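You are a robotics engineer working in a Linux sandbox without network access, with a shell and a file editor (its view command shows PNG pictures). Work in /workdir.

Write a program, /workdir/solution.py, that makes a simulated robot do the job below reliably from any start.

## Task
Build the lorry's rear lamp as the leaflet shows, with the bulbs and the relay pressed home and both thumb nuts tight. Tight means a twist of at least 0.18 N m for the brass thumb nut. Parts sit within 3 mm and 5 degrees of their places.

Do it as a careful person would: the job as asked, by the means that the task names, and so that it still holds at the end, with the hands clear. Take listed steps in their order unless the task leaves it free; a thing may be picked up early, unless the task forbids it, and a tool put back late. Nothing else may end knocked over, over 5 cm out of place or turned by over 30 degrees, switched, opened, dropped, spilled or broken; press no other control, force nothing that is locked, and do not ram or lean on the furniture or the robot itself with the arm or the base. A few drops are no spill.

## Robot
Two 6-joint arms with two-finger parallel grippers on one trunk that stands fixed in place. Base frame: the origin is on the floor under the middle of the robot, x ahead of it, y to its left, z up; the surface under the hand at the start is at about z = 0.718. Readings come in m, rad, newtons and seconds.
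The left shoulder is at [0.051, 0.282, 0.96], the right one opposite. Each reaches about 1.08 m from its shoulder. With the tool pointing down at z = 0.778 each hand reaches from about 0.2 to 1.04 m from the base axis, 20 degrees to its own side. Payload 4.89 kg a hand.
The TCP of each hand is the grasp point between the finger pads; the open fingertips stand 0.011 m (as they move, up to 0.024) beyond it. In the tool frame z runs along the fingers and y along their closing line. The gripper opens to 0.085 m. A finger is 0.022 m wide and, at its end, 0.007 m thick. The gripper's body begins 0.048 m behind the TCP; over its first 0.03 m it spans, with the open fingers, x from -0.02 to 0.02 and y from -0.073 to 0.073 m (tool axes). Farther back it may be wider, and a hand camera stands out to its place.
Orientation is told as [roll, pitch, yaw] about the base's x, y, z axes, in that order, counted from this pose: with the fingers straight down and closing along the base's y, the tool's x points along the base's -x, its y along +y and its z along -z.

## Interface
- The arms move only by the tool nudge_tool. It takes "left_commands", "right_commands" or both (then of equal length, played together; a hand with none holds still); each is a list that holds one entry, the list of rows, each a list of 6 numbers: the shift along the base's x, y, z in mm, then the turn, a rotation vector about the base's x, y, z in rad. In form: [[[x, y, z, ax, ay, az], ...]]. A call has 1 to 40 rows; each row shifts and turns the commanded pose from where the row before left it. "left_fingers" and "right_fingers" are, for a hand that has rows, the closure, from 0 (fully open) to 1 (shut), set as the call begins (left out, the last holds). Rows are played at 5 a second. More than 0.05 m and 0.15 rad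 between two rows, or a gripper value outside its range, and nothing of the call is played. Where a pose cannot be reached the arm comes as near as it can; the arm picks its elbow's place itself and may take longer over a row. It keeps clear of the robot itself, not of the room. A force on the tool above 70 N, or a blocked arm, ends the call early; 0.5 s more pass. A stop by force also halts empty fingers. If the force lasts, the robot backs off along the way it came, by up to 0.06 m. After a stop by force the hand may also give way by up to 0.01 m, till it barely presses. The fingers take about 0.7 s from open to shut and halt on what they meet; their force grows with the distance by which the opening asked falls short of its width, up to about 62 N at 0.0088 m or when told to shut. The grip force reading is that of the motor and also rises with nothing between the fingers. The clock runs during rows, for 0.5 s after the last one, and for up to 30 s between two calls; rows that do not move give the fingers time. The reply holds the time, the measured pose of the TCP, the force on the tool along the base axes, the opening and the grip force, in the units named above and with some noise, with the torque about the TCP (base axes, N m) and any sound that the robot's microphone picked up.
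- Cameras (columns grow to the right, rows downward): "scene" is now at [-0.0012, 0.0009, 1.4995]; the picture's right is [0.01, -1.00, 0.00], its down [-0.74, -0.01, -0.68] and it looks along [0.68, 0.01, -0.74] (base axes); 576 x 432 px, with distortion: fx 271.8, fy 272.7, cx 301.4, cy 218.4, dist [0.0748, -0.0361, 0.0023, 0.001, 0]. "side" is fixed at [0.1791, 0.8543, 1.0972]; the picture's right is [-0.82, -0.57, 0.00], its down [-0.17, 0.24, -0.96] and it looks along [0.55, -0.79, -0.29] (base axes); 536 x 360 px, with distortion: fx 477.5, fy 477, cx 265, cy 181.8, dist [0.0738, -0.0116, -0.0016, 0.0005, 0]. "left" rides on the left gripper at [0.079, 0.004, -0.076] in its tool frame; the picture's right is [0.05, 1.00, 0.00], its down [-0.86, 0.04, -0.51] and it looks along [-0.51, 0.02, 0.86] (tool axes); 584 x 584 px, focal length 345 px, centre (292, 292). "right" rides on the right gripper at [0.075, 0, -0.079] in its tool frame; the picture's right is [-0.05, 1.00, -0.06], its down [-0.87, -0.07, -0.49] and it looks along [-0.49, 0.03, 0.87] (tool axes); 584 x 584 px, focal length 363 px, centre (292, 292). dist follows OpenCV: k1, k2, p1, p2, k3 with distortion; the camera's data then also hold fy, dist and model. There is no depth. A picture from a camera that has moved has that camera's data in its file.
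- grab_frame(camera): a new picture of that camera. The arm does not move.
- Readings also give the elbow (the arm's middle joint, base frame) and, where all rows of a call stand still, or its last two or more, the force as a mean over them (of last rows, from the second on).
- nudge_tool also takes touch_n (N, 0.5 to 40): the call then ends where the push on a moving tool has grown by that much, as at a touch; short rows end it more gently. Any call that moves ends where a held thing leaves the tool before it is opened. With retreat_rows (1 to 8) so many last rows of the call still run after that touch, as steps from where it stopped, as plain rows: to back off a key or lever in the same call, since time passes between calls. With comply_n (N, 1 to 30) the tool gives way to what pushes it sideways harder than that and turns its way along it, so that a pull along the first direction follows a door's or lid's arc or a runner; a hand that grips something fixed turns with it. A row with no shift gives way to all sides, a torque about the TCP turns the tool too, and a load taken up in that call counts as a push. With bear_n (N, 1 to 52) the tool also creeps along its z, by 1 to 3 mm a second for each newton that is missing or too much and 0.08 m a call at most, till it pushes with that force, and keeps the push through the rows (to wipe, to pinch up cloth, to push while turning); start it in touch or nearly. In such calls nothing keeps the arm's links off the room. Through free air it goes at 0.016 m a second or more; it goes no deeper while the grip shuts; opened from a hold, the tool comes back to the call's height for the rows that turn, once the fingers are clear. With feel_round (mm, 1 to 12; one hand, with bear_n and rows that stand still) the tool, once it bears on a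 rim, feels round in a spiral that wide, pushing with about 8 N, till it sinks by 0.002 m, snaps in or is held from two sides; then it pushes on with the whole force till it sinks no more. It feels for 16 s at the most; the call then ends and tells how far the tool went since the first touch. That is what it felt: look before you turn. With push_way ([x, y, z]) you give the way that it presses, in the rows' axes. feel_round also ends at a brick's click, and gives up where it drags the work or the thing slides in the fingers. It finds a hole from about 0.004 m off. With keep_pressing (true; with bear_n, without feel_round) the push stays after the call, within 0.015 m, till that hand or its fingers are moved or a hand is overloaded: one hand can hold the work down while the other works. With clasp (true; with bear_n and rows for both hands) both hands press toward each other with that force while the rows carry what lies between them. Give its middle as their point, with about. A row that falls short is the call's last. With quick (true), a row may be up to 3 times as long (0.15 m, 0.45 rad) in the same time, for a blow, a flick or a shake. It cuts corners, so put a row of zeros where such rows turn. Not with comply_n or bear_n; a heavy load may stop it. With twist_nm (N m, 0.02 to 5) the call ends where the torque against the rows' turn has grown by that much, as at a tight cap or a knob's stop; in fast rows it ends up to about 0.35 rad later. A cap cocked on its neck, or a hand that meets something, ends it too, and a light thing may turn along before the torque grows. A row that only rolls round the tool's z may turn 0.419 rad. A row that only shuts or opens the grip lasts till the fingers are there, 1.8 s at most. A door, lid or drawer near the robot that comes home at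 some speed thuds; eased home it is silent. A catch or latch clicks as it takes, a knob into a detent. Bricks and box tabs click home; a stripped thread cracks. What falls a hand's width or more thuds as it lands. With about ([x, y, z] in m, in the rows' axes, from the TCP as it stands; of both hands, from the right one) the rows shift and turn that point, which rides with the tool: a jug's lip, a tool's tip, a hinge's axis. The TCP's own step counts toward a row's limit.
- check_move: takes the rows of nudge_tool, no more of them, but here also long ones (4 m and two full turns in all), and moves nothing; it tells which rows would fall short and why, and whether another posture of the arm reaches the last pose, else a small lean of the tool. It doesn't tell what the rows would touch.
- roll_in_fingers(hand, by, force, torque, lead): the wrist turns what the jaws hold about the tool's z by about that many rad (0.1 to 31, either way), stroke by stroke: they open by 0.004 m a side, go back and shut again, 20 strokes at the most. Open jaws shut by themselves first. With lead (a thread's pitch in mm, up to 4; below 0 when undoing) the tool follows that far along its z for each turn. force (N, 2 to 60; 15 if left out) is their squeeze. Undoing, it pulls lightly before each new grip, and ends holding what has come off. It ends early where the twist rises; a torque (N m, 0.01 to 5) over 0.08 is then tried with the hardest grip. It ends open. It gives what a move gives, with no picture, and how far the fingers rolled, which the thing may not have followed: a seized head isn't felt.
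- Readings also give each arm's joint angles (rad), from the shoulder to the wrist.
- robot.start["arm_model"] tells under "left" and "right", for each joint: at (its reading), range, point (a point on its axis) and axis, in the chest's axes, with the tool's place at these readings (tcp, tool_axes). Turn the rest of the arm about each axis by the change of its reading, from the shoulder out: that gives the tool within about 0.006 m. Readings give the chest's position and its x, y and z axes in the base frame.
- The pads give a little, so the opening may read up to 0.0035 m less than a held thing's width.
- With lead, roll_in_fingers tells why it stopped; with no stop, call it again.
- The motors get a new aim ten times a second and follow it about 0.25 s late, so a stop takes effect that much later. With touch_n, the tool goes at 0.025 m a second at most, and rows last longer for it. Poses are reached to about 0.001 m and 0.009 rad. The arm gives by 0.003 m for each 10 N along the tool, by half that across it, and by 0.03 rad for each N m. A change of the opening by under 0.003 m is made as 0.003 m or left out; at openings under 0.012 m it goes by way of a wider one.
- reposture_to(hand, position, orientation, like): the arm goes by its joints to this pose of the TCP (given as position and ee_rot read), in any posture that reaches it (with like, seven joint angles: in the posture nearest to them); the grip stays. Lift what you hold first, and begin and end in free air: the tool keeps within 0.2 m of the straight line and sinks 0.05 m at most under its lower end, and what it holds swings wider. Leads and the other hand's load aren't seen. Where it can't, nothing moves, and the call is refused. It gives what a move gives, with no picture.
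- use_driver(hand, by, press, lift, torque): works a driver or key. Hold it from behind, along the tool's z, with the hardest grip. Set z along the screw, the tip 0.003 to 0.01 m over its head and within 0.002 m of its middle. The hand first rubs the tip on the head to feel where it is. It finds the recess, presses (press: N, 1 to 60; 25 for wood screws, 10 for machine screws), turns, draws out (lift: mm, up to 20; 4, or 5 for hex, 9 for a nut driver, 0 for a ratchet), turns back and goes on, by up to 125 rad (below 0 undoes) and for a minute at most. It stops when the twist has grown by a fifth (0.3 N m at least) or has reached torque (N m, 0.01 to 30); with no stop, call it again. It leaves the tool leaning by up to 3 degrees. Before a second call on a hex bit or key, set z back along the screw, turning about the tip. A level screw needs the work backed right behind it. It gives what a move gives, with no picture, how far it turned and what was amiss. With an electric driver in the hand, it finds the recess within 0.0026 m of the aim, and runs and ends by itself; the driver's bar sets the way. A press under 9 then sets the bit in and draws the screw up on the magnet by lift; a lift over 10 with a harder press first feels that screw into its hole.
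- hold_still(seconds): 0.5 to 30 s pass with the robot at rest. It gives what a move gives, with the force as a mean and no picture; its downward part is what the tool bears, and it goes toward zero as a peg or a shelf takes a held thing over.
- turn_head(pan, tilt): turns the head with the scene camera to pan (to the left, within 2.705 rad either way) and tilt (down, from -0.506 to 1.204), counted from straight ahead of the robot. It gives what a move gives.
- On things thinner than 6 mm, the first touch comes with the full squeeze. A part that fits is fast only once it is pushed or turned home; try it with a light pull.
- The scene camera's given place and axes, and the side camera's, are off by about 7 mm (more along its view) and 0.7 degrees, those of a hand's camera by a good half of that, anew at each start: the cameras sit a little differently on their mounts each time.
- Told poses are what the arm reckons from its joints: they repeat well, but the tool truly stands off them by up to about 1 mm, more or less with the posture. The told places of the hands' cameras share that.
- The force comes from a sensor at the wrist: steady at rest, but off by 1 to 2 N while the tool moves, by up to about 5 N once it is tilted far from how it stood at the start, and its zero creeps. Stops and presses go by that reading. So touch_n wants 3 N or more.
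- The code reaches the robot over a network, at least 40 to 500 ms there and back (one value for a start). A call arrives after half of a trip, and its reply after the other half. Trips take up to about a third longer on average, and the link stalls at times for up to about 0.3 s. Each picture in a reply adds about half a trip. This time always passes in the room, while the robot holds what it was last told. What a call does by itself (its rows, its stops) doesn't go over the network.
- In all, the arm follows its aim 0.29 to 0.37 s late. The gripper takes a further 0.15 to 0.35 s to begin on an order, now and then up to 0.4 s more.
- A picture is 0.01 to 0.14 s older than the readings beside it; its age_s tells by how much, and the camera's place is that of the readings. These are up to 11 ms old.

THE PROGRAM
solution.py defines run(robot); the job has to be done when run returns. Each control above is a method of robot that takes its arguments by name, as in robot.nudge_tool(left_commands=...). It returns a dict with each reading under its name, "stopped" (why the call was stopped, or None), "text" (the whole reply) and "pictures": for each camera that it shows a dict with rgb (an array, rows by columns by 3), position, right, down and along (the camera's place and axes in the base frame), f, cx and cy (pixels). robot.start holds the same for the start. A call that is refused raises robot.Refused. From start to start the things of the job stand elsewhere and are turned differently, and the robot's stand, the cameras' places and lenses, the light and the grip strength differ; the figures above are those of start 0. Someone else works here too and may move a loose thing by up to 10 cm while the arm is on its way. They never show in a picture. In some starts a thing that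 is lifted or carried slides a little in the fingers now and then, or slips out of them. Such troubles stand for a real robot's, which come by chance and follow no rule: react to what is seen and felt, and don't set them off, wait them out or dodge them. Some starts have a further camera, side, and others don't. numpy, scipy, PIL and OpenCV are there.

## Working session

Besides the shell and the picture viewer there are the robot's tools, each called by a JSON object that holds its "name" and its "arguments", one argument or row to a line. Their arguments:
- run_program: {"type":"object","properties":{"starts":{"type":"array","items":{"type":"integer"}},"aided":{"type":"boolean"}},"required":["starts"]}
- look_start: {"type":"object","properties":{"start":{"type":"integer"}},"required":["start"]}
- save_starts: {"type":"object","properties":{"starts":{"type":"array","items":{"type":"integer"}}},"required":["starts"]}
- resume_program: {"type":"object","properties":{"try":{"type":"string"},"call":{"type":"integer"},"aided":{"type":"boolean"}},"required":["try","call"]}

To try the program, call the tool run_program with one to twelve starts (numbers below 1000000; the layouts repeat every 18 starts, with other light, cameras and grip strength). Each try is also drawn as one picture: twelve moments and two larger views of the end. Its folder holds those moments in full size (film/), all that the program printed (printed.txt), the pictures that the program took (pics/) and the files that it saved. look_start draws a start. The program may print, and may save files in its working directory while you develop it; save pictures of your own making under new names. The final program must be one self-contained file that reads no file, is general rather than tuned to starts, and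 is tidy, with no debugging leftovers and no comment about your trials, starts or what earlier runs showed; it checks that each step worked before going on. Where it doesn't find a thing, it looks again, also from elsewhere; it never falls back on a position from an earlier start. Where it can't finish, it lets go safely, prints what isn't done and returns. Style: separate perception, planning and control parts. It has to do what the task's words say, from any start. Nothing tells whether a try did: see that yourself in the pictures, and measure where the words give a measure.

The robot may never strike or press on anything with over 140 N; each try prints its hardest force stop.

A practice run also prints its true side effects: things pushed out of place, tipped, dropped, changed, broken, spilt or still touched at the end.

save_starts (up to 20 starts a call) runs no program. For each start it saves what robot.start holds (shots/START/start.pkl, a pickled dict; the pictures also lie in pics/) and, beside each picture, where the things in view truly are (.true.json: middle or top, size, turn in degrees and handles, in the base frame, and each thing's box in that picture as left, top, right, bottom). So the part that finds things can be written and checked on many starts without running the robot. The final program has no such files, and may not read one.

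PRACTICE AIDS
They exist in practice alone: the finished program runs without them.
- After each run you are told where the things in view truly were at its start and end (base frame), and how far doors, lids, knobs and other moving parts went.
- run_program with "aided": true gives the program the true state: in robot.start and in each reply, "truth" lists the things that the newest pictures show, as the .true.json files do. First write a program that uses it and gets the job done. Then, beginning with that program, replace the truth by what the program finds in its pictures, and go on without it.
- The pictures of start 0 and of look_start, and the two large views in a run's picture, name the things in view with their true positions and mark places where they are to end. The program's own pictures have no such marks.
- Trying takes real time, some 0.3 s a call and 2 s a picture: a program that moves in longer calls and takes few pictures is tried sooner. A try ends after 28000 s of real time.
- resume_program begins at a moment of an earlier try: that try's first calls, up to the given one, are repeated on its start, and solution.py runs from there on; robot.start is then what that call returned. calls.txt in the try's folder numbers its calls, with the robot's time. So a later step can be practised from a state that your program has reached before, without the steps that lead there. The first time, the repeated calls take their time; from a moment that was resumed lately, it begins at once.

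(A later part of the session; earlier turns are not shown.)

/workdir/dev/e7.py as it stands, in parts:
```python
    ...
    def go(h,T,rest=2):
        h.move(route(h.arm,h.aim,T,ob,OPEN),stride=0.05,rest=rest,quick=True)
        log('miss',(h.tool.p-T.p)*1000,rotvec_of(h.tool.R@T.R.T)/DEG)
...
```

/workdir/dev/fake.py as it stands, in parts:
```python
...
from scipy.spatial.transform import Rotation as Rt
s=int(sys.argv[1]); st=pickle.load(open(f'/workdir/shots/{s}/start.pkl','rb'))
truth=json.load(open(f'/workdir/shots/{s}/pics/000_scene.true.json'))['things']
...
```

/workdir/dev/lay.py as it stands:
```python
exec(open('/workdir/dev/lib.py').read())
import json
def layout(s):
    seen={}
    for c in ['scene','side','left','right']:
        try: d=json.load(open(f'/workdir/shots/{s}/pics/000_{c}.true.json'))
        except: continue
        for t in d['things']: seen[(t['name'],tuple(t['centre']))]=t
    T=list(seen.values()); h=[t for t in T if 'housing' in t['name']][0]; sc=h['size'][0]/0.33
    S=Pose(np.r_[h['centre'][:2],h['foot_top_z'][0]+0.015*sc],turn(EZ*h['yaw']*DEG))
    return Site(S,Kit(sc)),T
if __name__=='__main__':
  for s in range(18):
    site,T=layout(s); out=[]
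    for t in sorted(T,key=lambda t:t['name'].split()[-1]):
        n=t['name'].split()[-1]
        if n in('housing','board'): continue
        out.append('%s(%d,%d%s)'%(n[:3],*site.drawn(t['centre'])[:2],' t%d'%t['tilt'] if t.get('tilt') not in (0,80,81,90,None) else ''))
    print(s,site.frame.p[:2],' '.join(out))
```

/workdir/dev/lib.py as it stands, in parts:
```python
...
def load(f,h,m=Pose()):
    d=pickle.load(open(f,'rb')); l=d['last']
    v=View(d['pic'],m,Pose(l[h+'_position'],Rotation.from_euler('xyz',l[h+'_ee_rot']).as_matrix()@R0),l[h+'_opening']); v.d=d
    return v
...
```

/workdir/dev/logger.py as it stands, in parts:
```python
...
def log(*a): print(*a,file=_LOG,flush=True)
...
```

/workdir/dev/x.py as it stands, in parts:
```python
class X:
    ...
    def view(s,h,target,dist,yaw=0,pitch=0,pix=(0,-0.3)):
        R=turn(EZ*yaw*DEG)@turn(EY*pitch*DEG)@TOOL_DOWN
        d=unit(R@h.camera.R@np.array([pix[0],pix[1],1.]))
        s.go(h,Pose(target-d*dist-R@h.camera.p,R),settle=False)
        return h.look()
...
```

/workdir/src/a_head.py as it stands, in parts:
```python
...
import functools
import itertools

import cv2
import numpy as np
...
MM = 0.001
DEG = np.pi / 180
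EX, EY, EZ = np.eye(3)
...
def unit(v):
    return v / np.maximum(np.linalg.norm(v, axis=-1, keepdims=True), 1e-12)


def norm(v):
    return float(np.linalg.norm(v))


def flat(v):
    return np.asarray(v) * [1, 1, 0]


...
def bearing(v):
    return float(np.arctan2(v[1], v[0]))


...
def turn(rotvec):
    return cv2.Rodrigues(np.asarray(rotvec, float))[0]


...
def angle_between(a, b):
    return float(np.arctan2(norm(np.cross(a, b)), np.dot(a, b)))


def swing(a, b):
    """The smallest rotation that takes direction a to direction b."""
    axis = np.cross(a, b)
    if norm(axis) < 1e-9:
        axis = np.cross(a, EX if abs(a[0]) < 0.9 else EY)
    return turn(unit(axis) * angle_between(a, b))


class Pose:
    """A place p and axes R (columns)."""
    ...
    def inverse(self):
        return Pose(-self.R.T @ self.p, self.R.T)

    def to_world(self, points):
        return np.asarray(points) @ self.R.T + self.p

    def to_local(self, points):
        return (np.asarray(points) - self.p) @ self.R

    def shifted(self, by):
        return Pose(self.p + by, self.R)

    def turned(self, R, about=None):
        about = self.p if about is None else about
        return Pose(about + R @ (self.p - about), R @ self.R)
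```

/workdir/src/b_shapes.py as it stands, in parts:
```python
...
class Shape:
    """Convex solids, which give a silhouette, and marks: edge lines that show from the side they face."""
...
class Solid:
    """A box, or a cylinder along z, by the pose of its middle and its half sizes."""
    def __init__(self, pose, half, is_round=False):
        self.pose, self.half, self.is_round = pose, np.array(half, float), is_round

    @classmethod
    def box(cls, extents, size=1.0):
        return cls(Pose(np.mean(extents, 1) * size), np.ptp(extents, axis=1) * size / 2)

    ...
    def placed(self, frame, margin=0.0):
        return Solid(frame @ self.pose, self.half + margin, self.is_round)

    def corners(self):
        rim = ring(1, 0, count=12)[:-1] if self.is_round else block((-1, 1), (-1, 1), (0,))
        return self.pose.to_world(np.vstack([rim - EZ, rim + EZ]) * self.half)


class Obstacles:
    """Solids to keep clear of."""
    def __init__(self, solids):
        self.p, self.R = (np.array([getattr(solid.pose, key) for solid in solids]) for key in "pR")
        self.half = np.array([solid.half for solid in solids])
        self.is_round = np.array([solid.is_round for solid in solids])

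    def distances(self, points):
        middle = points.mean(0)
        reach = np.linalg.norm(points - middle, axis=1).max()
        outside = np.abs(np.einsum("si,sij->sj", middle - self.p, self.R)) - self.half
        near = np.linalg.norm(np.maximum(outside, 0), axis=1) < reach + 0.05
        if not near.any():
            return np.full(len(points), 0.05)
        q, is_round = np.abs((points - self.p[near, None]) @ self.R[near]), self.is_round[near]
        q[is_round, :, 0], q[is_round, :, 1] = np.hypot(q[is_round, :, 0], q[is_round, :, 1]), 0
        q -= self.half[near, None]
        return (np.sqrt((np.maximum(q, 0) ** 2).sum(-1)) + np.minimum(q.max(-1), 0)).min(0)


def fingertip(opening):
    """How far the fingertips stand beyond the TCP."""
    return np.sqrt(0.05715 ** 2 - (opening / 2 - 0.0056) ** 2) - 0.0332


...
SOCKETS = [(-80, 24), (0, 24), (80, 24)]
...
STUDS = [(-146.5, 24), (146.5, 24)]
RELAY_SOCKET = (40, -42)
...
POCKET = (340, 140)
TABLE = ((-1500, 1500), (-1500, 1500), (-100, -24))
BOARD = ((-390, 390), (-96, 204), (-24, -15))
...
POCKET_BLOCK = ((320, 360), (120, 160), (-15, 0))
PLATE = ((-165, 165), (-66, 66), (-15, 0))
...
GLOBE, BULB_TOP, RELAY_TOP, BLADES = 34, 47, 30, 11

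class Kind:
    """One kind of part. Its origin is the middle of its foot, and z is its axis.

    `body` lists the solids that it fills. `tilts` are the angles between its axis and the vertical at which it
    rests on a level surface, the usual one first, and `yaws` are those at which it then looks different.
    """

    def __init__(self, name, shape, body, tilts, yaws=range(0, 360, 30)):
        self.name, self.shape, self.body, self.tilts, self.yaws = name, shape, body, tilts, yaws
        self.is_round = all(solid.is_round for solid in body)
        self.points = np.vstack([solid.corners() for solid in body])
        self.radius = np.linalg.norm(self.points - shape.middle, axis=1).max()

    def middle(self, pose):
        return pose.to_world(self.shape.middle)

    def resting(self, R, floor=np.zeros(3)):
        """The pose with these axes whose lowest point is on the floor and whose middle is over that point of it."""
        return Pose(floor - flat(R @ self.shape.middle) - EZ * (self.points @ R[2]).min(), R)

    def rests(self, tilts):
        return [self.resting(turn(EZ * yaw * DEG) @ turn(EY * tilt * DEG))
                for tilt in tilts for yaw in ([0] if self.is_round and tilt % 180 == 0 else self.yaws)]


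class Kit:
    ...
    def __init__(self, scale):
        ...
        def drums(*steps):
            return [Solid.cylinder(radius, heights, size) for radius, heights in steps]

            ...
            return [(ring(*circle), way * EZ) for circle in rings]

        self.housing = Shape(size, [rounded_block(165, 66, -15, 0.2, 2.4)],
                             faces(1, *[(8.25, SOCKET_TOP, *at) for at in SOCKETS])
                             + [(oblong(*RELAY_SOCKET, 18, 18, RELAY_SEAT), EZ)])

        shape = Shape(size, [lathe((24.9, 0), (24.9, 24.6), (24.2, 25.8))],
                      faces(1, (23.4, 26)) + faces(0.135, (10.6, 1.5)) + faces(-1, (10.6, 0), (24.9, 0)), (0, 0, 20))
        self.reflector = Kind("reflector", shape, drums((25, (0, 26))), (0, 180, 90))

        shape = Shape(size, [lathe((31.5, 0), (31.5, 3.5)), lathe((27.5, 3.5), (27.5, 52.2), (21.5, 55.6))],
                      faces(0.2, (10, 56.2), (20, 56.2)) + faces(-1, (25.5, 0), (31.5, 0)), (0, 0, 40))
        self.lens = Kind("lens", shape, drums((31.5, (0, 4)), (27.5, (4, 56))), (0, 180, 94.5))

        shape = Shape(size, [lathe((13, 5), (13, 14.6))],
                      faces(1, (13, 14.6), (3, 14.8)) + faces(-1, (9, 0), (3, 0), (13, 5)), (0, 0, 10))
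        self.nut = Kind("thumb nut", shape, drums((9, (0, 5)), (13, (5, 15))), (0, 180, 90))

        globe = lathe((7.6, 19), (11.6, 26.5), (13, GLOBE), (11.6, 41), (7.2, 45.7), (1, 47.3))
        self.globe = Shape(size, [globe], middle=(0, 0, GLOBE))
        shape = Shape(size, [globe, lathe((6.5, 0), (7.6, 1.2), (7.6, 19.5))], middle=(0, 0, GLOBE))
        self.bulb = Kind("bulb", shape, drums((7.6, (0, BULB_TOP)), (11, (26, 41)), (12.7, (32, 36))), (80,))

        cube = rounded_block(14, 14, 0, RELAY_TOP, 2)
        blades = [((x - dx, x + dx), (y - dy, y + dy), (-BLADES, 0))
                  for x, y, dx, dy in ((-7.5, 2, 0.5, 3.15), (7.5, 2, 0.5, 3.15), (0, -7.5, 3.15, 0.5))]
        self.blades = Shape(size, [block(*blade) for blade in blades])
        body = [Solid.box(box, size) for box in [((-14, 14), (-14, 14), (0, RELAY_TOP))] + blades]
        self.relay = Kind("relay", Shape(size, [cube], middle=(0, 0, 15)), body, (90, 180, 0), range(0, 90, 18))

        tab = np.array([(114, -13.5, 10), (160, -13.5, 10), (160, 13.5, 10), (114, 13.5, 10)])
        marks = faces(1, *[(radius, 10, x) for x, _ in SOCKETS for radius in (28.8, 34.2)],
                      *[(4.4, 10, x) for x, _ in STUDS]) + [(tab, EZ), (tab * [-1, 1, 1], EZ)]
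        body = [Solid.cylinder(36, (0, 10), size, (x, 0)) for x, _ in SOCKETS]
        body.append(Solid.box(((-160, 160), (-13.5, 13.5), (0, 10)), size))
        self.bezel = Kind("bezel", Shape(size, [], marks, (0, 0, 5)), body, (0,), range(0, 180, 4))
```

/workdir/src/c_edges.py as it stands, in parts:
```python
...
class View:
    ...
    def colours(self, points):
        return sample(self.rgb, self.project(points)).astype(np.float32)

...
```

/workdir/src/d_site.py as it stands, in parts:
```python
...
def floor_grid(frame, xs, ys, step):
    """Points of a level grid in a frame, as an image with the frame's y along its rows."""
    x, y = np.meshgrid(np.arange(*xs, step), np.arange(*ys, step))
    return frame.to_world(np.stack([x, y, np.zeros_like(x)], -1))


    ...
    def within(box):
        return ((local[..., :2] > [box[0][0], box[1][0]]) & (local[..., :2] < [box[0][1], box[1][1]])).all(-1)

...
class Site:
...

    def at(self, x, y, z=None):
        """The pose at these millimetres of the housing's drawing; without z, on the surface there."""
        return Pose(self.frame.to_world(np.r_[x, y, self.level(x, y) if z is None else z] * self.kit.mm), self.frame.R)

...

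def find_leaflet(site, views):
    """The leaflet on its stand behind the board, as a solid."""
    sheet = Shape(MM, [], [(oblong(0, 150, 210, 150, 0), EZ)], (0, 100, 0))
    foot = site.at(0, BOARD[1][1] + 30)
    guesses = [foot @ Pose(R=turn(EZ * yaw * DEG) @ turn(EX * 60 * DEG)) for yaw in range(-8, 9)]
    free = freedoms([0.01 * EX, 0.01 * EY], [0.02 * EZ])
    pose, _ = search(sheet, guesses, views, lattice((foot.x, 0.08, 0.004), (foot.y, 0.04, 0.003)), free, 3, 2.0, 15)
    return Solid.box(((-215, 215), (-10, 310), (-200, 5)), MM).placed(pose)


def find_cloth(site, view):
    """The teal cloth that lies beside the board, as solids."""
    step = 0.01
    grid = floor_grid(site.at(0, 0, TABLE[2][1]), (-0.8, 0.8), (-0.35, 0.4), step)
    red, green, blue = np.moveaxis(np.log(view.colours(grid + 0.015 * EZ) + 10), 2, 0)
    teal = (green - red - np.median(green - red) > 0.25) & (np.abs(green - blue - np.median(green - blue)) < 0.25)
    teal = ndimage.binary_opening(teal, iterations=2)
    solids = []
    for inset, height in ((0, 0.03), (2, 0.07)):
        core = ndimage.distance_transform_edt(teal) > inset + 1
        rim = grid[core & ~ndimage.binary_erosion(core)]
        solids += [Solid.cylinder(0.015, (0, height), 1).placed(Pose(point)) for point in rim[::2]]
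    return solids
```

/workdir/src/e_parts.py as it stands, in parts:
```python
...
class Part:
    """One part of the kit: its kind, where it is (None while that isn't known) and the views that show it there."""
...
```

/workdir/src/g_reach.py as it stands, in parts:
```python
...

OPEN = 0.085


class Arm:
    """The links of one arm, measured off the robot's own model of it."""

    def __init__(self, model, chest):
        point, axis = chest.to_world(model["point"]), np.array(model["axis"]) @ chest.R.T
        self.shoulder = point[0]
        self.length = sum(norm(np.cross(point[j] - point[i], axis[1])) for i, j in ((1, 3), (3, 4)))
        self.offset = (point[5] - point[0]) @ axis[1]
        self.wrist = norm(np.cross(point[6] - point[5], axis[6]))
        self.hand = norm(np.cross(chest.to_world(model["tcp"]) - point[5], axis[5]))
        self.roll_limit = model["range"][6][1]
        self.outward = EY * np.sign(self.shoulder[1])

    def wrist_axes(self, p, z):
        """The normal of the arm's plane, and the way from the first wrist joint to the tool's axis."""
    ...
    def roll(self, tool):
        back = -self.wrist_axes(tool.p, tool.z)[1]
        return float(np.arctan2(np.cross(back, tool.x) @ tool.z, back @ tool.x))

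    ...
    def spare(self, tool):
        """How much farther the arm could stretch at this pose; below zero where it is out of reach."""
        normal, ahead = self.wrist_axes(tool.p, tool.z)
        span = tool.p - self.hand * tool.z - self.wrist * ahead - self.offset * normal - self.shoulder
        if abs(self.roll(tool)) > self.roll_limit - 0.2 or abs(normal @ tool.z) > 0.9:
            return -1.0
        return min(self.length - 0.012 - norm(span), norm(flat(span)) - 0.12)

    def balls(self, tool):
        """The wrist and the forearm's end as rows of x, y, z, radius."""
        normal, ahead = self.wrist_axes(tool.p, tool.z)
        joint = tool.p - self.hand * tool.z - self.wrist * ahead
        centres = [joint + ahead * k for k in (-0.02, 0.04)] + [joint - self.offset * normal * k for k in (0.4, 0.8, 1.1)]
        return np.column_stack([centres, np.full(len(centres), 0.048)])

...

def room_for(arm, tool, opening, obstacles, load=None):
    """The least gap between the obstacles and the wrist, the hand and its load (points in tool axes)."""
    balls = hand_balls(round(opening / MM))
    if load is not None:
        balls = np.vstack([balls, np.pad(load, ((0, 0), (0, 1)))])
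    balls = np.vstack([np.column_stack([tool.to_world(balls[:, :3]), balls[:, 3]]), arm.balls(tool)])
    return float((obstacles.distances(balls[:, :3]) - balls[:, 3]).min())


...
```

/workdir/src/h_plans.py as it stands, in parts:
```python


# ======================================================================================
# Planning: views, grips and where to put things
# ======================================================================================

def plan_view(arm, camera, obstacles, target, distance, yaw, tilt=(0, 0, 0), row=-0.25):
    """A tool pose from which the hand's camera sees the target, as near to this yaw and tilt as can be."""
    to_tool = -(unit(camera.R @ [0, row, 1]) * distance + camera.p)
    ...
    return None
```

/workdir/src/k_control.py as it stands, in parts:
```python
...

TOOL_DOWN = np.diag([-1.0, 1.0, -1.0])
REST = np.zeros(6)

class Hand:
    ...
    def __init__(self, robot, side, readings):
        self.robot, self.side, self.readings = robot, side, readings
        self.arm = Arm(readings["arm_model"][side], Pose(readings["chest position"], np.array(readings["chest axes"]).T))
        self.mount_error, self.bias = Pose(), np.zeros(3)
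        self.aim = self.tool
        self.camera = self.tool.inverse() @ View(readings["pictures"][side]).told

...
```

```bash
cd /workdir && python3 - <<'E'
p='src/a_head.py'; s=open(p).read()
s=s.replace("import itertools\n","import itertools\nfrom collections import namedtuple\n")
open(p,'w').write(s)

p='src/b_shapes.py'; s=open(p).read()
s=s.replace('''        self.pose, self.half, self.is_round = pose, np.array(half, float), is_round
''','''        self.pose, self.half, self.is_round = pose, np.array(half, float), is_round
        self.top = pose.p[2] + np.abs(pose.R[2]) @ self.half
''')
s=s.replace('''        self.half = np.array([solid.half for solid in solids])
        self.is_round = np.array([solid.is_round for solid in solids])

    def distances(self, points):
''','''        self.half, self.is_round, self.top = (np.array([getattr(solid, key) for solid in solids])
                                              for key in ("half", "is_round", "top"))

    def distances(self, points, above=-np.inf):
        """Each point's distance from the nearest solid whose top is above that height; below zero inside one."""
''')
s=s.replace("near = np.linalg.norm(np.maximum(outside, 0), axis=1) < reach + 0.05","near = (np.linalg.norm(np.maximum(outside, 0), axis=1) < reach + 0.05) & (self.top > above)")
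a=s.index('class Kind:'); b=s.index('    def middle(self, pose):')
s=s[:a]+'''Grip = namedtuple("Grip", "pose width cost")


def grips_across(size, width, height, limits, pads, leans=(0, 12, 24, 35, 45, 55, 90, 135, 180), spins=(0,)):
    """Grips that close squarely across a part's axis at about this height, with the hand leaning off that axis.

    `pads` lists, best first, how far the fingertips reach past the axis and how far aside they are in a slanting
    grip. The fingertips stay within the limits of height. A grip's pose is that of the tool in the part's axes.
    """
    grips = []
    angles = np.union1d(leans, np.negative(leans)) * DEG
    for spin, lean, (rank, (depth, aside)) in itertools.product(spins, angles, enumerate(pads)):
        R = turn(EZ * spin * DEG) @ turn(EY * lean) @ TOOL_DOWN
        tip = EZ * height * size + R @ [aside * np.sin(2 * lean), 0, depth] * MM
        corner = 0.011 * abs(np.sin(lean))
        if np.cos(lean) > 0.1:
            tip[2] = max(tip[2], limits[0] * size + corner)
        elif np.cos(lean) < -0.1:
            tip[2] = min(tip[2], limits[1] * size - corner)
        grips.append(Grip(Pose(tip - R[:, 2] * fingertip(width * size), R), width * size, 0.4 * rank))
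    return grips


def grips_lengthwise(rest, size):
    """Grips from above on both ends of a lying bulb, for where there is no room beside it."""
    width = 47.7 * size
    return [Grip(rest.inverse() @ Pose((13 * size - width / 2, aside * MM, 3 * MM + fingertip(width)),
                                       turn(EZ * spin * DEG) @ TOOL_DOWN), width, 1 + 0.1 * abs(aside))
            for spin in (90, -90) for aside in (0, 4, -4)]


class Kind:
    """One kind of part. Its origin is the middle of its foot, and z is its axis.

    `body` lists the solids that it fills. `tilts` are the angles between its axis and the vertical at which it
    rests on a level surface, the usual one first, and `yaws` are those at which it then looks different.
    A turn about its axis by `symmetry` degrees leaves it as it was.
    """

    def __init__(self, name, shape, body, grips, tilts, yaws=range(0, 360, 30), symmetry=15):
        self.name, self.shape, self.body, self.grips, self.tilts, self.yaws = name, shape, body, grips, tilts, yaws
        self.spins = [Pose(R=turn(EZ * spin * DEG)) for spin in range(0, 360, symmetry)]
        self.is_round = all(solid.is_round for solid in body)
        self.points = np.vstack([solid.corners() for solid in body])
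        self.radius = np.linalg.norm(self.points - shape.middle, axis=1).max()

'''+s[b:]
s=s.replace('''self.reflector = Kind("reflector", shape, drums((25, (0, 26))), (0, 180, 90))''',
'''grips = grips_across(size, 49.6, 16, (3, 23), [(10, 0), (6, 4)])
        self.reflector = Kind("reflector", shape, drums((25, (0, 26))), grips, (0, 180, 90))''')
s=s.replace('''self.lens = Kind("lens", shape, drums((31.5, (0, 4)), (27.5, (4, 56))), (0, 180, 94.5))''',
'''grips = grips_across(size, 55, 34, (8, 53), [(14, 0), (6, 4)])
        self.lens = Kind("lens", shape, drums((31.5, (0, 4)), (27.5, (4, 56))), grips, (0, 180, 94.5))''')
s=s.replace('''self.nut = Kind("thumb nut", shape, drums((9, (0, 5)), (13, (5, 15))), (0, 180, 90))''',
'''grips = grips_across(size, 26, 10, (3.5, 12.5), [(6, 4), (5, 0)])
        self.nut = Kind("thumb nut", shape, drums((9, (0, 5)), (13, (5, 15))), grips, (0, 180, 90))''')
s=s.replace('''        self.bulb = Kind("bulb", shape, drums((7.6, (0, BULB_TOP)), (11, (26, 41)), (12.7, (32, 36))), (80,))
''','''        grips = grips_across(size, 25.6, GLOBE, (0, 99), [(7.5, -4), (6, -5)], (0, 25, 35, 45, 55, 80, 100))
        self.bulb = Kind("bulb", shape, drums((7.6, (0, BULB_TOP)), (11, (26, 41)), (12.7, (32, 36))), grips, (80,))
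        self.bulb.grips += grips_lengthwise(self.bulb.rests(self.bulb.tilts)[0], size)
''')
s=s.replace('''        self.relay = Kind("relay", Shape(size, [cube], middle=(0, 0, 15)), body, (90, 180, 0), range(0, 90, 18))
''','''        grips = grips_across(size, 28, 17, (3.5, 27), [(9, 0), (4.5, 0)], spins=(0, 90, 180, 270))
        shape = Shape(size, [cube], middle=(0, 0, 15))
        self.relay = Kind("relay", shape, body, grips, (90, 180, 0), range(0, 90, 18), 360)
''')
s=s.replace('''        self.bezel = Kind("bezel", Shape(size, [], marks, (0, 0, 5)), body, (0,), range(0, 180, 4))''',
'''        grips = grips_across(size, 72, 5, (-1, 10), [(6, 4)], (0, 10, 20, 30), range(-45, 46, 15))
        self.bezel = Kind("bezel", Shape(size, [], marks, (0, 0, 5)), body, grips, (0,), range(0, 180, 4), 180)''')
s=s.replace('''def fingertip(opening):''','''OPEN = 0.085
TOOL_DOWN = np.diag([-1.0, 1.0, -1.0])


def fingertip(opening):''')
open(p,'w').write(s)

p='src/d_site.py'; s=open(p).read()
a=s.index('    def at(self, x, y, z=None):'); b=s.index('def find_leaflet')
s=s[:a]+'''    def at(self, x, y, z=0):
        """The pose at these millimetres of the housing's drawing."""
        return Pose(self.frame.to_world(np.r_[x, y, z] * self.kit.mm), self.frame.R)

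    def drawn(self, points):
        return self.frame.to_local(points) / self.kit.mm

    def floor(self, points):
        """The points of the table, the board or the housing's plate that lie under these."""
        q = self.drawn(points)
        q[..., 2] = TABLE[2][1]
        for xs, ys, zs in (BOARD, PLATE):
            over = ((q[..., :2] > (xs[0], ys[0])) & (q[..., :2] < (xs[1], ys[1]))).all(-1)
            q[..., 2] = np.where(over, zs[1], q[..., 2])
        return self.frame.to_world(q * self.kit.mm)

    def obstacles(self, without=None):
        return Obstacles(self.fixed + self.others + [solid for part in self.parts if part is not without
                                                     for solid in part.solids()])

    def skyline(self):
        """Obstacles that hold wherever the loose parts are."""
        return Obstacles(self.others + [Solid.box((*TABLE[:2], (-100, 56)), self.kit.mm).placed(self.frame)])


'''+s[b:]
a=s.index('def find_cloth')
s=s[:a]+'''def find_cloth(site, view):
    """The teal cloth that lies beside the board, as slices: low ones to its hem and high ones within."""
    step = 0.012
    grid = floor_grid(site.at(0, 0, TABLE[2][1]), (-0.8, 0.8), (-0.35, 0.35), step)
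    red, green, blue = np.moveaxis(np.log(view.colours(grid + 0.015 * EZ) + 10), 2, 0)
    teal = (green - red - np.median(green - red) > 0.25) & (np.abs(green - blue - np.median(green - blue)) < 0.25)
    inward = ndimage.distance_transform_edt(ndimage.binary_opening(ndimage.binary_closing(teal), iterations=2))
    solids = []
    for inset, height in ((0, 0.025), (2, 0.065)):
        for row, columns in ndimage.find_objects(ndimage.label(inward > inset, [[0] * 3, [1] * 3, [0] * 3])[0]):
            cells = grid[row, columns][0]
            solids.append(Solid(Pose(cells.mean(0), site.frame.R), (len(cells) * step / 2, step / 2, height)))
    return solids
'''
s=s.replace('''def find_leaflet(site, views):''','''def leaflet_bounds(site):
    """A solid that holds the leaflet, wherever behind the board it stands."""
    slope = site.at(0, BOARD[1][1], TABLE[2][1]) @ Pose(R=turn(EX * 60 * DEG))
    return Solid.box(((-280, 280), (0, 330), (-200, 0)), MM).placed(slope)


def find_leaflet(site, views):''')
open(p,'w').write(s)

p='src/g_reach.py'; s=open(p).read()
s=s.replace("OPEN = 0.085\n\n\n","")
s=s.replace('''        self.outward = EY * np.sign(self.shoulder[1])
''','''        self.outward = EY * np.sign(self.shoulder[1])
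        self.berth = Pose((0.45, 0, 1.0) + 0.5 * self.outward, TOOL_DOWN)
''')
s=s.replace('''        return min(self.length - 0.012 - norm(span), norm(flat(span)) - 0.12)''','''        other_hand = norm(flat(tool.p - self.berth.p * (1, -1, 1)))
        return min(self.length - 0.012 - norm(span), norm(flat(span)) - 0.12, other_hand - 0.24,
                   tool.p @ self.outward + 0.38)''')
s=s.replace('''def room_for(arm, tool, opening, obstacles, load=None):
    """The least gap between the obstacles and the wrist, the hand and its load (points in tool axes)."""
''','''def room_for(arm, tool, opening, obstacles, load=None, beside=False):
    """The least gap between the obstacles and the wrist, the hand and its load (points in tool axes).

    With `beside`, what lies wholly below the hand doesn't count.
    """
''')
s=s.replace('''    return float((obstacles.distances(balls[:, :3]) - balls[:, 3]).min())''','''    gaps = obstacles.distances(balls[:, :3], balls[:, 2].min() if beside else -np.inf) - balls[:, 3]
    return float(gaps.min())''')
open(p,'w').write(s)
p='src/k_control.py'; s=open(p).read()
s=s.replace("TOOL_DOWN = np.diag([-1.0, 1.0, -1.0])\n","")
open(p,'w').write(s)
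E
cat >> src/h_plans.py <<'E'


Place = namedtuple("Place", "pose rim release", defaults=(0.0, 0.0))
Place.__doc__ = """Where a part comes to rest, how far above that it enters its seat, and how far above it is let go."""
Stance = namedtuple("Stance", "cost tool opening")
Transfer = namedtuple("Transfer", "cost arm grip pick put place")


def way_up(tool):
    """The direction nearest to straight up that runs along the finger pads."""
    return unit(EZ - tool.y * tool.y[2])


def strain(arm, tool):
    """How awkward a pose is for an arm."""
    tilt = np.arccos(np.clip(-tool.z[2], -1, 1))
    spare = arm.spare(tool) if tilt < 62 * DEG and abs(tool.y[2]) < 0.5 else -1
    if spare < 0:
        return np.inf
    return ((tilt / (40 * DEG)) ** 2 + 0.4 * (arm.roll(tool) / np.pi) ** 2 + max(0, 1 - spare / 0.03)
            + max(0, -2 * arm.outward @ tool.p))


def best_stance(arm, tools, width, obstacles, worst=np.inf, shunned=()):
    """Of these tool poses round a thing of this width, the easiest and least crowded, with the opening to use."""
    best = Stance(worst, None, None)
    for cost, tool in sorted(((strain(arm, tool), tool) for tool in tools), key=lambda option: option[0]):
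        if cost >= best.cost:
            break
        cost += sum(3 for other in shunned if norm(other.p - tool.p) < 0.015 and norm(other.R - tool.R) < 0.5)
        shut = room_for(arm, tool, width, obstacles)
        if shut < 1.2 * MM:
            continue
        for margin, price in ((16 * MM, 0.0), (10 * MM, 0.3), (6 * MM, 1.2)) if width else ((0, 0),):
            opening = min(width + margin, OPEN)
            beside = min(room_for(arm, tool.shifted(way_up(tool) * rise), opening, obstacles, beside=True)
                         for rise in (0, 0.025))
            total = cost + price + (2 * MM / shut) ** 2 + (5 * MM / max(beside, 1e-6)) ** 2
            if total < best.cost and beside > 1.2 * MM:
                best = Stance(total, tool, opening)
            if beside > 9 * MM:
                break
    return best


def stance_at(arm, kind, pose, grip, obstacles, worst=np.inf, shunned=()):
    """The best way to have a part at this pose in this grip."""
    if kind.is_round:
        pose = Pose(pose.p, turn(EZ * bearing(pose.z)) @ turn(EY * angle_between(pose.z, EZ)))
    return best_stance(arm, [pose @ spin @ grip.pose for spin in kind.spins], grip.width, obstacles, worst, shunned)


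def transfer(arms, kind, pose, place, obstacles, worst, shunned=()):
    """The best way to take a part from a pose to a place in one grip, or None."""
    best, release = None, place.pose.shifted(EZ * place.release)
    for arm, grip in itertools.product(arms, kind.grips):
        put = stance_at(arm, kind, release, grip, obstacles, worst - grip.cost)
        pick = put.tool and stance_at(arm, kind, pose, grip, obstacles, worst - grip.cost - put.cost, shunned)
        if pick and pick.tool:
            best = Transfer(grip.cost + pick.cost + put.cost, arm, grip, pick, put, place)
            worst = best.cost
    return best


def free_spots(site, part, near):
    """Roomy points of the table in front of the board, the nearest first."""
    spots = site.floor(np.array([site.at(x, y).p for x in range(-330, 331, 55) for y in (-160, -210)]))
    room = site.obstacles(part).distances(spots + 3 * MM * EZ, above=spots[0, 2] + MM)
    costs = np.linalg.norm(spots - near, axis=1) + 10 * np.maximum(0.085 - room, 0)
    return spots[np.argsort(costs)]


def plan_transfer(arms, site, part, seat, shunned=()):
    """The next leg of a part's way to its seat: straight there, or to where it can be gripped better."""
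    kind, obstacles, detour = part.kind, site.obstacles(part), 4.0

    def leg(pose, place, worst=25.0):
        return transfer(arms, kind, pose, place, obstacles, worst, shunned)

    def cheapest(legs):
        return min(filter(None, legs), key=lambda found: found.cost, default=None)

    goals = [seat]
    if kind is site.kit.relay and part.pose.z[2] < 0.9:
        pocket = site.at(*POCKET, POCKET_BLOCK[2][1])
        goals = [Place(pocket.turned(turn(EZ * yaw * DEG)), BLADES * site.kit.mm) for yaw in range(0, 360, 90)]
    direct = cheapest(leg(part.pose, goal) for goal in goals)
    if direct and direct.cost < 2 * detour:
        return direct
    spot = free_spots(site, part, part.middle)[0]
    rests = [kind.resting(turn(EZ * yaw * DEG) @ turn(EY * tilt * DEG) @ turn(EZ * spin * DEG), spot)
             for tilt in sorted(kind.tilts) for yaw in range(0, 360, 360 if kind.is_round and tilt % 180 == 0 else 45)
             for spin in range(0, 360, 90 if kind is site.kit.relay and tilt % 180 else 360)]
    best, least = direct, direct.cost if direct else np.inf
    for first in filter(None, (leg(part.pose, Place(rest)) for rest in rests)):
        onward = cheapest(leg(first.place.pose, goal, 2 * detour) for goal in goals)
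        total = first.cost + detour + (onward.cost if onward else 25.0)
        if total < least:
            best, least = first, total
    return best
E
cat > dev/t11.py <<'E'
exec(open('/workdir/dev/lay.py').read().split("if __name__")[0])
import time
def truth_pose(site,t,kind,mid,az):
    R=turn(EZ*az)@turn(EY*t['tilt']*DEG)
    if kind.name=='relay': R=R@turn(EZ*np.pi)
    if kind.name=='bezel': R=turn(EZ*t['yaw']*DEG)
    P=Pose(np.array(t['centre'])-R[:,2]*mid*site.kit.mm,R)
    if t['tilt'] in (0,80,81,90) and kind.name!='bezel' and not (kind.name=='bulb' and t['tilt']==0): P=kind.resting(R,site.floor(kind.middle(P)))
    return P
rng=np.random.default_rng(1)
for s in map(int,sys.argv[1:]):
    site,T=layout(s); kit=site.kit; mm=kit.mm; st=pickle.load(open(f'/workdir/shots/{s}/start.pkl','rb'))
    arms=[Arm(st['arm_model'][h],Pose(st['chest position'],np.array(st['chest axes']).T)) for h in('left','right')]
    site.others=[leaflet_bounds(site).placed(Pose(site.frame.y*0.02))]
    seats={'reflector':[Place(site.at(*a,0),19*mm) for a in SOCKETS],'bulb':[Place(site.at(*a,2.6),16*mm,4*mm) for a in SOCKETS],'lens':[Place(site.at(*a,0),26*mm) for a in SOCKETS],
      'bezel':[Place(site.at(0,24,4),52*mm)],'nut':[Place(site.at(*a,20.7),6*mm) for a in STUDS],'relay':[Place(site.at(*RELAY_SOCKET,11),8*mm)]}
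    todo=[]
    for kind,n,mid in ((kit.reflector,'reflector',13),(kit.bulb,'bulb',23.5),(kit.lens,'lens',28),(kit.bezel,'bezel',5),(kit.nut,'nut',7.5),(kit.relay,'relay',9.5)):
        for t,seat in zip(sorted([t for t in T if n in t['name']],key=lambda t:t['name']),seats[n]):
            p=Part(kind); ob=site.obstacles()
            p.pose=max((truth_pose(site,t,kind,mid,az) for az in rng.uniform(0,6.3,40)),key=lambda P:min(ob.distances(P.to_world(kind.points)).min(),-0.0007)); site.parts.append(p); todo.append((p,seat))
    out=[]; t0=time.time()
    for p,seat in todo:
        o=p.kind.name[:3]
        for k in range(4):
            t1=time.time(); pl=plan_transfer(arms,site,p,seat)
            if not pl: o+=' NONE'; break
            o+=' %s%.1f/%d/%d/m%d'%('LR'[arms.index(pl.arm)],pl.cost,round(angle_between(pl.pick.tool.z,-EZ)/DEG),round(angle_between(pl.put.tool.z,-EZ)/DEG),round((pl.pick.opening-pl.grip.width)*1000))+('(%ds)'%(time.time()-t1) if time.time()-t1>2 else ''); p.pose=pl.place.pose
            if pl.place is seat: break
        p.pose=seat.pose; p.seated=True
        if not pl or k or pl.cost>1.5: out.append(o)
    print(s,'%ds'%(time.time()-t0),' | '.join(out),flush=True)
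E
(python3 dev/t11.py 0 1 2 3 4 5 6 7 8 > /tmp/a.txt 2>&1 &  python3 dev/t11.py 9 10 11 12 13 14 15 16 17 > /tmp/b.txt 2>&1; wait; cat /tmp/a.txt /tmp/b.txt)
```

```text
0 32s bul NONE | bul NONE | bul L4.6/56/25/m16 | rel R1.1/0/0/m16(11s) R3.6/35/55/m16 R0.3/0/0/m16
1 24s ref L5.9/35/35/m16 | bul R5.0/55/25/m10 | bul L8.2/55/25/m6(9s) | bul L4.8/55/25/m16 | rel R3.8/35/55/m16 R0.2/0/0/m16
2 50s bul L2.9/0/0/m10(9s) L3.5/55/25/m16 | bul L3.9/55/25/m16 | bul L3.0/15/0/m10(10s) R3.8/55/25/m16 | thu NONE | rel R4.6/0/0/m6(13s) R3.5/35/55/m16 R0.3/0/0/m16
3 28s bul R3.9/56/25/m16 | bul NONE | bul NONE | rel R8.0/35/55/m6(8s) R0.2/0/0/m16
4 42s bul L0.4/0/0/m16(7s) L3.6/55/25/m16 | bul L3.4/0/0/m10(9s) L3.7/55/25/m16 | bul L2.3/25/25/m16(9s) L3.7/55/25/m16 | thu R4.6/35/35/m10 | rel NONE
5 32s bul L2.0/0/0/m16(8s) L3.6/55/25/m16 | bul L4.7/15/0/m6(9s) L3.7/55/25/m16 | bul L4.3/55/25/m16 | bez R1.7/20/20/m14 | rel R4.2/35/55/m10 R0.2/0/0/m16
6 16s bul NONE | bul L4.3/55/25/m16 | bul L3.9/55/25/m16 | len R2.4/24/24/m16(2s) | rel R3.7/35/55/m16 R0.6/0/0/m16
7 37s bul L3.6/55/25/m16 | bul L2.7/0/0/m16(10s) L3.5/55/25/m16 | bul L0.6/1/0/m16(8s) L3.7/55/25/m16 | rel NONE
8 40s bul L4.3/56/25/m16 | bul NONE | bul R3.5/15/0/m16(11s) R3.9/55/25/m16 | rel R0.9/0/0/m16(11s) R3.6/35/55/m16 R0.3/0/0/m16
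9 18s bul L3.8/56/25/m16 | bul L5.2/55/25/m16 | thu R4.3/35/35/m16 | rel NONE
10 32s bul L1.0/0/0/m16(8s) L3.6/55/25/m16 | bul L3.7/55/25/m16 | bul L0.4/0/0/m16(9s) L3.8/55/25/m16 | thu R2.1/24/24/m16 | rel R6.1/45/45/m6 R0.2/0/0/m16
11 37s ref NONE | bul L6.0/55/25/m10 | bul L4.8/56/25/m16 | bul L1.3/0/0/m10(7s) L4.5/55/25/m16 | len R1.7/15/24/m16 | rel R5.1/45/45/m16(11s) R3.7/35/55/m16 R0.3/0/0/m16
12 36s bul L4.4/55/25/m16 | bul L3.6/15/0/m16(11s) L4.0/55/25/m16 | bul L0.5/0/0/m16(8s) L4.2/55/25/m16 | rel R3.7/35/55/m16 R0.3/0/0/m16
13 34s ref L1.8/15/35/m16 | bul L2.3/15/0/m16(7s) L3.4/55/25/m16 | bul L0.5/1/0/m16(7s) L3.5/55/25/m16 | bul L4.2/55/25/m16 | thu NONE | thu NONE | rel R3.9/35/55/m16 R0.3/0/0/m16
14 44s bul L0.7/0/0/m16(6s) L3.7/55/25/m16 | bul L2.2/0/0/m10(9s) L3.7/55/25/m16 | bul L1.3/0/0/m16(8s) L3.9/55/25/m16 | rel R6.3/0/0/m6(6s) R3.6/35/55/m16 R0.2/0/0/m16
15 55s bul L2.5/15/0/m16(7s) L3.6/55/25/m16 | bul L16.8/15/0/m6(10s) L3.6/55/25/m16 | bul L0.5/0/0/m16(8s) R3.6/55/25/m16 | thu NONE | rel R0.4/0/0/m16(11s) R3.5/35/55/m16 R0.3/0/0/m16
16 28s bul L4.4/55/25/m16 | bul L2.2/15/0/m16(8s) L3.7/55/25/m16 | bul L3.1/23/0/m16(7s) L3.8/55/25/m16 | bez R1.5/20/20/m15 | rel R3.6/35/55/m16 R0.2/0/0/m16
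17 26s bul L9.4/42/25/m6(7s) L4.0/55/25/m16 | bul L4.2/55/25/m16 | bul L4.4/56/25/m16 | rel NONE
```

```bash
cd /workdir && python3 - <<'E'
p='src/a_head.py'; s=open(p).read()
s=s.replace('''def norm(v):
    return float(np.linalg.norm(v))
''','''def norm(v):
    return float(np.linalg.norm(v))


def cross(a, b):
    return np.array([a[1] * b[2] - a[2] * b[1], a[2] * b[0] - a[0] * b[2], a[0] * b[1] - a[1] * b[0]])
''').replace("np.cross(a, b)","cross(a, b)").replace("np.cross(a, EX","cross(a, EX")
open(p,'w').write(s)
p='src/g_reach.py'; s=open(p).read(); s=s.replace("np.cross","cross"); open(p,'w').write(s)

p='src/b_shapes.py'; s=open(p).read()
a=s.index('def grips_across'); b=s.index('class Kind:')
s=s[:a]+'''def grips_across(size, width, height, limits, pads, leans=(0, 12, 24, 35, 45, 55, 90, 135, 180), spins=(0,)):
    """Grips that close squarely across a part's axis at about this height, with the hand leaning off that axis.

    `pads` lists how far the fingertips reach past the axis and how far they are set aside towards the part's top.
    They stay within the limits of height. A grip's pose is that of the tool in the part's axes.
    """
    grips = []
    for spin, lean, (depth, aside) in itertools.product(spins, np.union1d(leans, np.negative(leans)) * DEG, pads):
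        R = turn(EZ * spin * DEG) @ turn(EY * lean) @ TOOL_DOWN
        tip = EZ * height * size + R @ [aside if lean > 0 else -aside, 0, depth] * MM
        corner = 0.011 * abs(np.sin(lean))
        if np.cos(lean) > 0.1:
            tip[2] = max(tip[2], limits[0] * size + corner)
        elif np.cos(lean) < -0.1:
            tip[2] = min(tip[2], limits[1] * size - corner)
        cost = 0.15 * (pads[0][0] - depth) + 0.06 * abs(aside)
        grips.append(Grip(Pose(tip - R[:, 2] * fingertip(width * size), R), width * size, cost))
    return grips


def grips_of_last_resort(rest, size):
    """Grips from above for a bulb that lies against something: across its cap, or from end to end."""
    ways = [(0, -27 * size, 0, 15.2 * size)]
    for skew, aside in ((0, 0), (0, 4), (0, -4), (12, -4), (-12, 4), (24, -5), (-24, 5)):
        width = (14.2 + 33.5 * np.cos(skew * DEG) + 7 * abs(np.sin(skew * DEG))) * size
        ways.append((skew - 90, aside * MM, 13 * size - width / 2, width))
    return [Grip(rest.inverse() @ Pose(R=turn(EZ * yaw * DEG))
                 @ Pose((x, y, 3 * MM + fingertip(width)), turn(EZ * spin) @ TOOL_DOWN), width, 1.0)
            for yaw, x, y, width in ways for spin in (0, np.pi)]


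'''+s[b:]
s=s.replace("(3.5, 12.5), [(6, 4), (5, 0)])","(3.5, 12.5), [(6, 0), (6, 4), (6, -4)])")
s=s.replace("[(7.5, -4), (6, -5)], (0, 25, 35, 45, 55, 80, 100))","[(8, 0), (8, 4), (7.5, -4), (6, -5)],\n                             (0, 25, 35, 45, 55, 80, 100))")
s=s.replace("grips_lengthwise","grips_of_last_resort")
s=s.replace("[(9, 0), (4.5, 0)], spins","[(9, 0), (4, 0), (-4, 0)], spins")
open(p,'w').write(s)

p='src/h_plans.py'; s=open(p).read()
s=s.replace("np.cross","cross")
s=s.replace("def best_stance(arm, tools, width, obstacles, worst=np.inf, shunned=()):","def best_stance(arm, tools, width, obstacles, shunned=()):")
s=s.replace("best = Stance(worst, None, None)","best = Stance(np.inf, None, None)")
s=s.replace("        if cost >= best.cost:\n","        if cost + 0.15 >= best.cost:\n")
a=s.index('def stance_at'); b=s.index('def free_spots')
s=s[:a]+'''def stances(holds, kind, pose, obstacles, shunned=()):
    """For each pair of arm and grip that can have a part at this pose, the best way to."""
    if kind.is_round:
        pose = Pose(pose.p, turn(EZ * bearing(pose.z)) @ turn(EY * angle_between(pose.z, EZ)))
    spun = [pose @ spin for spin in kind.spins]
    found = {(arm, grip): best_stance(arm, [at @ grip.pose for at in spun], grip.width, obstacles, shunned)
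             for arm, grip in holds}
    return {hold: stance for hold, stance in found.items() if stance.tool}


def transfers(picks, puts, place):
    return [Transfer(grip.cost + pick.cost + puts[arm, grip].cost, arm, grip, pick, puts[arm, grip], place)
            for (arm, grip), pick in picks.items() if (arm, grip) in puts]


'''+s[b:]
a=s.index('def plan_transfer')
s=s[:a]+'''def stopovers(site, part):
    """Poses in the open in which a part can be put down for a new grip: as it rests now, or on its side."""
    kind, pose, spot = part.kind, part.pose, free_spots(site, part, part.middle)[0]
    spin = np.round(np.arctan2(pose.y[2], -pose.x[2]) / (90 * DEG)) * 90 * DEG
    tilts = {min(kind.tilts, key=lambda tilt: abs(tilt - near)) for near in (90, angle_between(pose.z, EZ) / DEG)}
    return [kind.resting(turn(EZ * yaw * DEG) @ turn(EY * tilt * DEG) @ turn(EZ * spin), spot)
            for tilt in sorted(tilts) for yaw in (90, 135, 180, 225, 270)[:1 if tilt % 180 == 0 else None]]


def plan_transfer(arms, site, part, seat, shunned=()):
    """The next leg of a part's way to its seat: straight there, or to where it can be gripped better.

    The relay goes by way of its pocket, because only an upright hand has room at its socket.
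    """
    kind, obstacles, detour, goals = part.kind, site.obstacles(part), 3.0, [seat]
    if kind is site.kit.relay and part.pose.z[2] < 0.9:
        pocket = site.at(*POCKET, POCKET_BLOCK[2][1])
        goals = [Place(pocket.turned(turn(EZ * yaw * DEG)), BLADES * site.kit.mm) for yaw in range(0, 360, 90)]
    holds = list(itertools.product(arms, kind.grips))
    picks = stances(holds, kind, part.pose, obstacles, shunned)

    def puts(these):
        return [(stances(these, kind, goal.pose.shifted(EZ * goal.release), obstacles), goal) for goal in goals]

    options = [(leg.cost, leg) for end in puts(picks) for leg in transfers(picks, *end)]
    if min((cost for cost, _ in options), default=np.inf) > 2.5 * detour:
        ends = puts(holds)
        for pose in stopovers(site, part):
            there = stances(holds, kind, pose, obstacles)
            onward = min((leg.cost for end in ends for leg in transfers(there, *end)), default=40.0)
            options += [(leg.cost + detour + onward, leg) for leg in transfers(picks, there, Place(pose))]
    return min(options, key=lambda option: option[0], default=(0, None))[1]
'''
open(p,'w').write(s)
p='dev/t11.py'; s=open(p).read()
s=s.replace("16*mm,4*mm","16*mm,7.5*MM").replace("kind.name!='bezel' and not","kind.name not in ('bezel','thumb nut') and not")
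s=s.replace("[leaflet_bounds(site).placed(Pose(site.frame.y*0.02))]","[Solid.box(((-215, 215), (-10, 310), (-200, 5)), MM).placed(site.at(0,0.225/mm,-24)@Pose(R=turn(EX*60*DEG)))]")
open(p,'w').write(s)
E
(python3 dev/t11.py 0 1 2 3 4 5 6 7 8 > /tmp/a.txt 2>&1 &  python3 dev/t11.py 9 10 11 12 13 14 15 16 17 > /tmp/b.txt 2>&1; wait; cat /tmp/a.txt /tmp/b.txt)
```

```text
0 25s bul L4.2/0/0/m16(3s) L3.2/45/35/m16 | bul L9.4/0/0/m6(3s) L3.3/45/35/m16 | bul L3.6/46/35/m16 | rel R1.2/0/0/m16 R3.9/35/55/m16 R0.3/0/0/m16
1 13s ref L1.6/0/0/m16 | bul R4.0/45/35/m10 | bul L7.2/55/25/m6 | bul L3.8/45/35/m16 | rel R4.0/35/55/m16 R0.2/0/0/m16
2 12s bul L6.7/35/45/m6 | bul L3.3/45/35/m16 | bul R7.0/25/55/m10 | bez R1.7/20/20/m13 | rel R2.5/0/0/m16 R3.8/45/45/m16 R0.3/0/0/m16
3 21s bul L3.5/46/35/m16 | bul L1.8/1/20/m16(2s) L3.3/45/35/m16 | bul L2.4/0/0/m16(3s) R3.3/45/35/m16 | rel R5.6/35/55/m16 R0.2/0/0/m16
4 16s bul L3.2/45/35/m16 | bul L3.0/0/0/m10(3s) L3.2/45/35/m16 | bul L5.5/35/45/m16 | bez L1.6/10/10/m15 | thu R3.2/35/35/m16 | rel R2.4/0/0/m16 R3.9/35/55/m16 R0.3/0/0/m16
5 16s bul L1.9/0/0/m16(2s) L3.1/45/35/m16 | bul L8.3/25/55/m6(2s) | bul L3.4/45/35/m16 | bez R1.9/20/20/m14 | rel R4.5/35/55/m10 R0.2/0/0/m16
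6 18s bul L6.4/56/25/m16 | bul L3.3/45/35/m16 | bul L3.2/45/35/m16 | len R1.5/12/12/m16 | rel R4.0/35/55/m16 R0.6/0/0/m16
7 17s bul L3.1/45/35/m16 | bul L2.1/0/0/m16(3s) L3.1/45/35/m16 | bul L6.3/26/55/m16 | rel R4.8/35/55/m10 R0.2/0/0/m16
8 23s bul L3.5/46/35/m16 | bul L6.6/23/0/m16(2s) L3.6/45/35/m16 | bul R3.1/0/0/m10(4s) R3.2/45/35/m16 | rel R1.1/0/0/m10 R3.9/35/55/m16 R0.3/0/0/m16
9 15s bul L3.3/46/35/m16 | bul L3.5/45/35/m16 | thu R3.5/35/35/m16 | rel R2.5/0/0/m16 R3.8/45/45/m16 R0.3/0/0/m16
10 13s bul L4.5/35/45/m16 | bul L3.2/45/35/m16 | bul L3.8/35/45/m16 | rel R5.5/45/45/m10 R0.2/0/0/m16
11 12s ref L3.0/35/35/m16 | bul L3.9/45/35/m16 | bul L3.6/46/35/m16 | bul L5.5/35/45/m16 | len R1.6/13/24/m16 | bez R1.6/20/20/m16 | rel R2.5/0/0/m16 R4.0/35/55/m16 R0.3/0/0/m16
12 20s bul L3.8/55/25/m16 | bul L2.2/0/0/m16(3s) L3.3/45/35/m16 | bul L4.8/35/45/m16 | rel R3.9/35/55/m16 R0.3/0/0/m16
13 12s ref L2.1/15/35/m16 | bul L2.2/0/0/m16 L3.1/45/35/m16 | bul L3.4/46/35/m16 | bul L3.3/45/35/m16 | rel R4.2/35/55/m16 R0.3/0/0/m16
14 13s bul L3.8/45/35/m16 | bul L4.5/45/35/m16 | bul L3.6/45/35/m16 | bez L1.6/20/20/m15 | rel R2.1/0/0/m16 R3.9/35/55/m16 R0.2/0/0/m16
15 19s bul L2.7/15/0/m16(2s) L3.1/45/35/m16 | bul L2.3/0/0/m16(3s) L3.2/45/35/m16 | bul R3.7/35/45/m16 | rel R0.5/0/0/m16 R3.8/35/55/m16 R0.3/0/0/m16
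16 14s ref L1.5/13/24/m16 | bul L3.5/45/35/m16 | bul L2.1/0/0/m16(2s) L3.2/45/35/m16 | bul R7.0/58/45/m16 | bez R1.8/20/20/m15 | rel R3.9/35/55/m16 R0.2/0/0/m16
17 17s bul L10.4/42/25/m6(2s) L3.2/45/35/m16 | bul L3.4/45/35/m16 | bul L3.5/46/35/m16 | rel R4.8/45/45/m16 R4.0/35/55/m16 R0.5/0/0/m16
```

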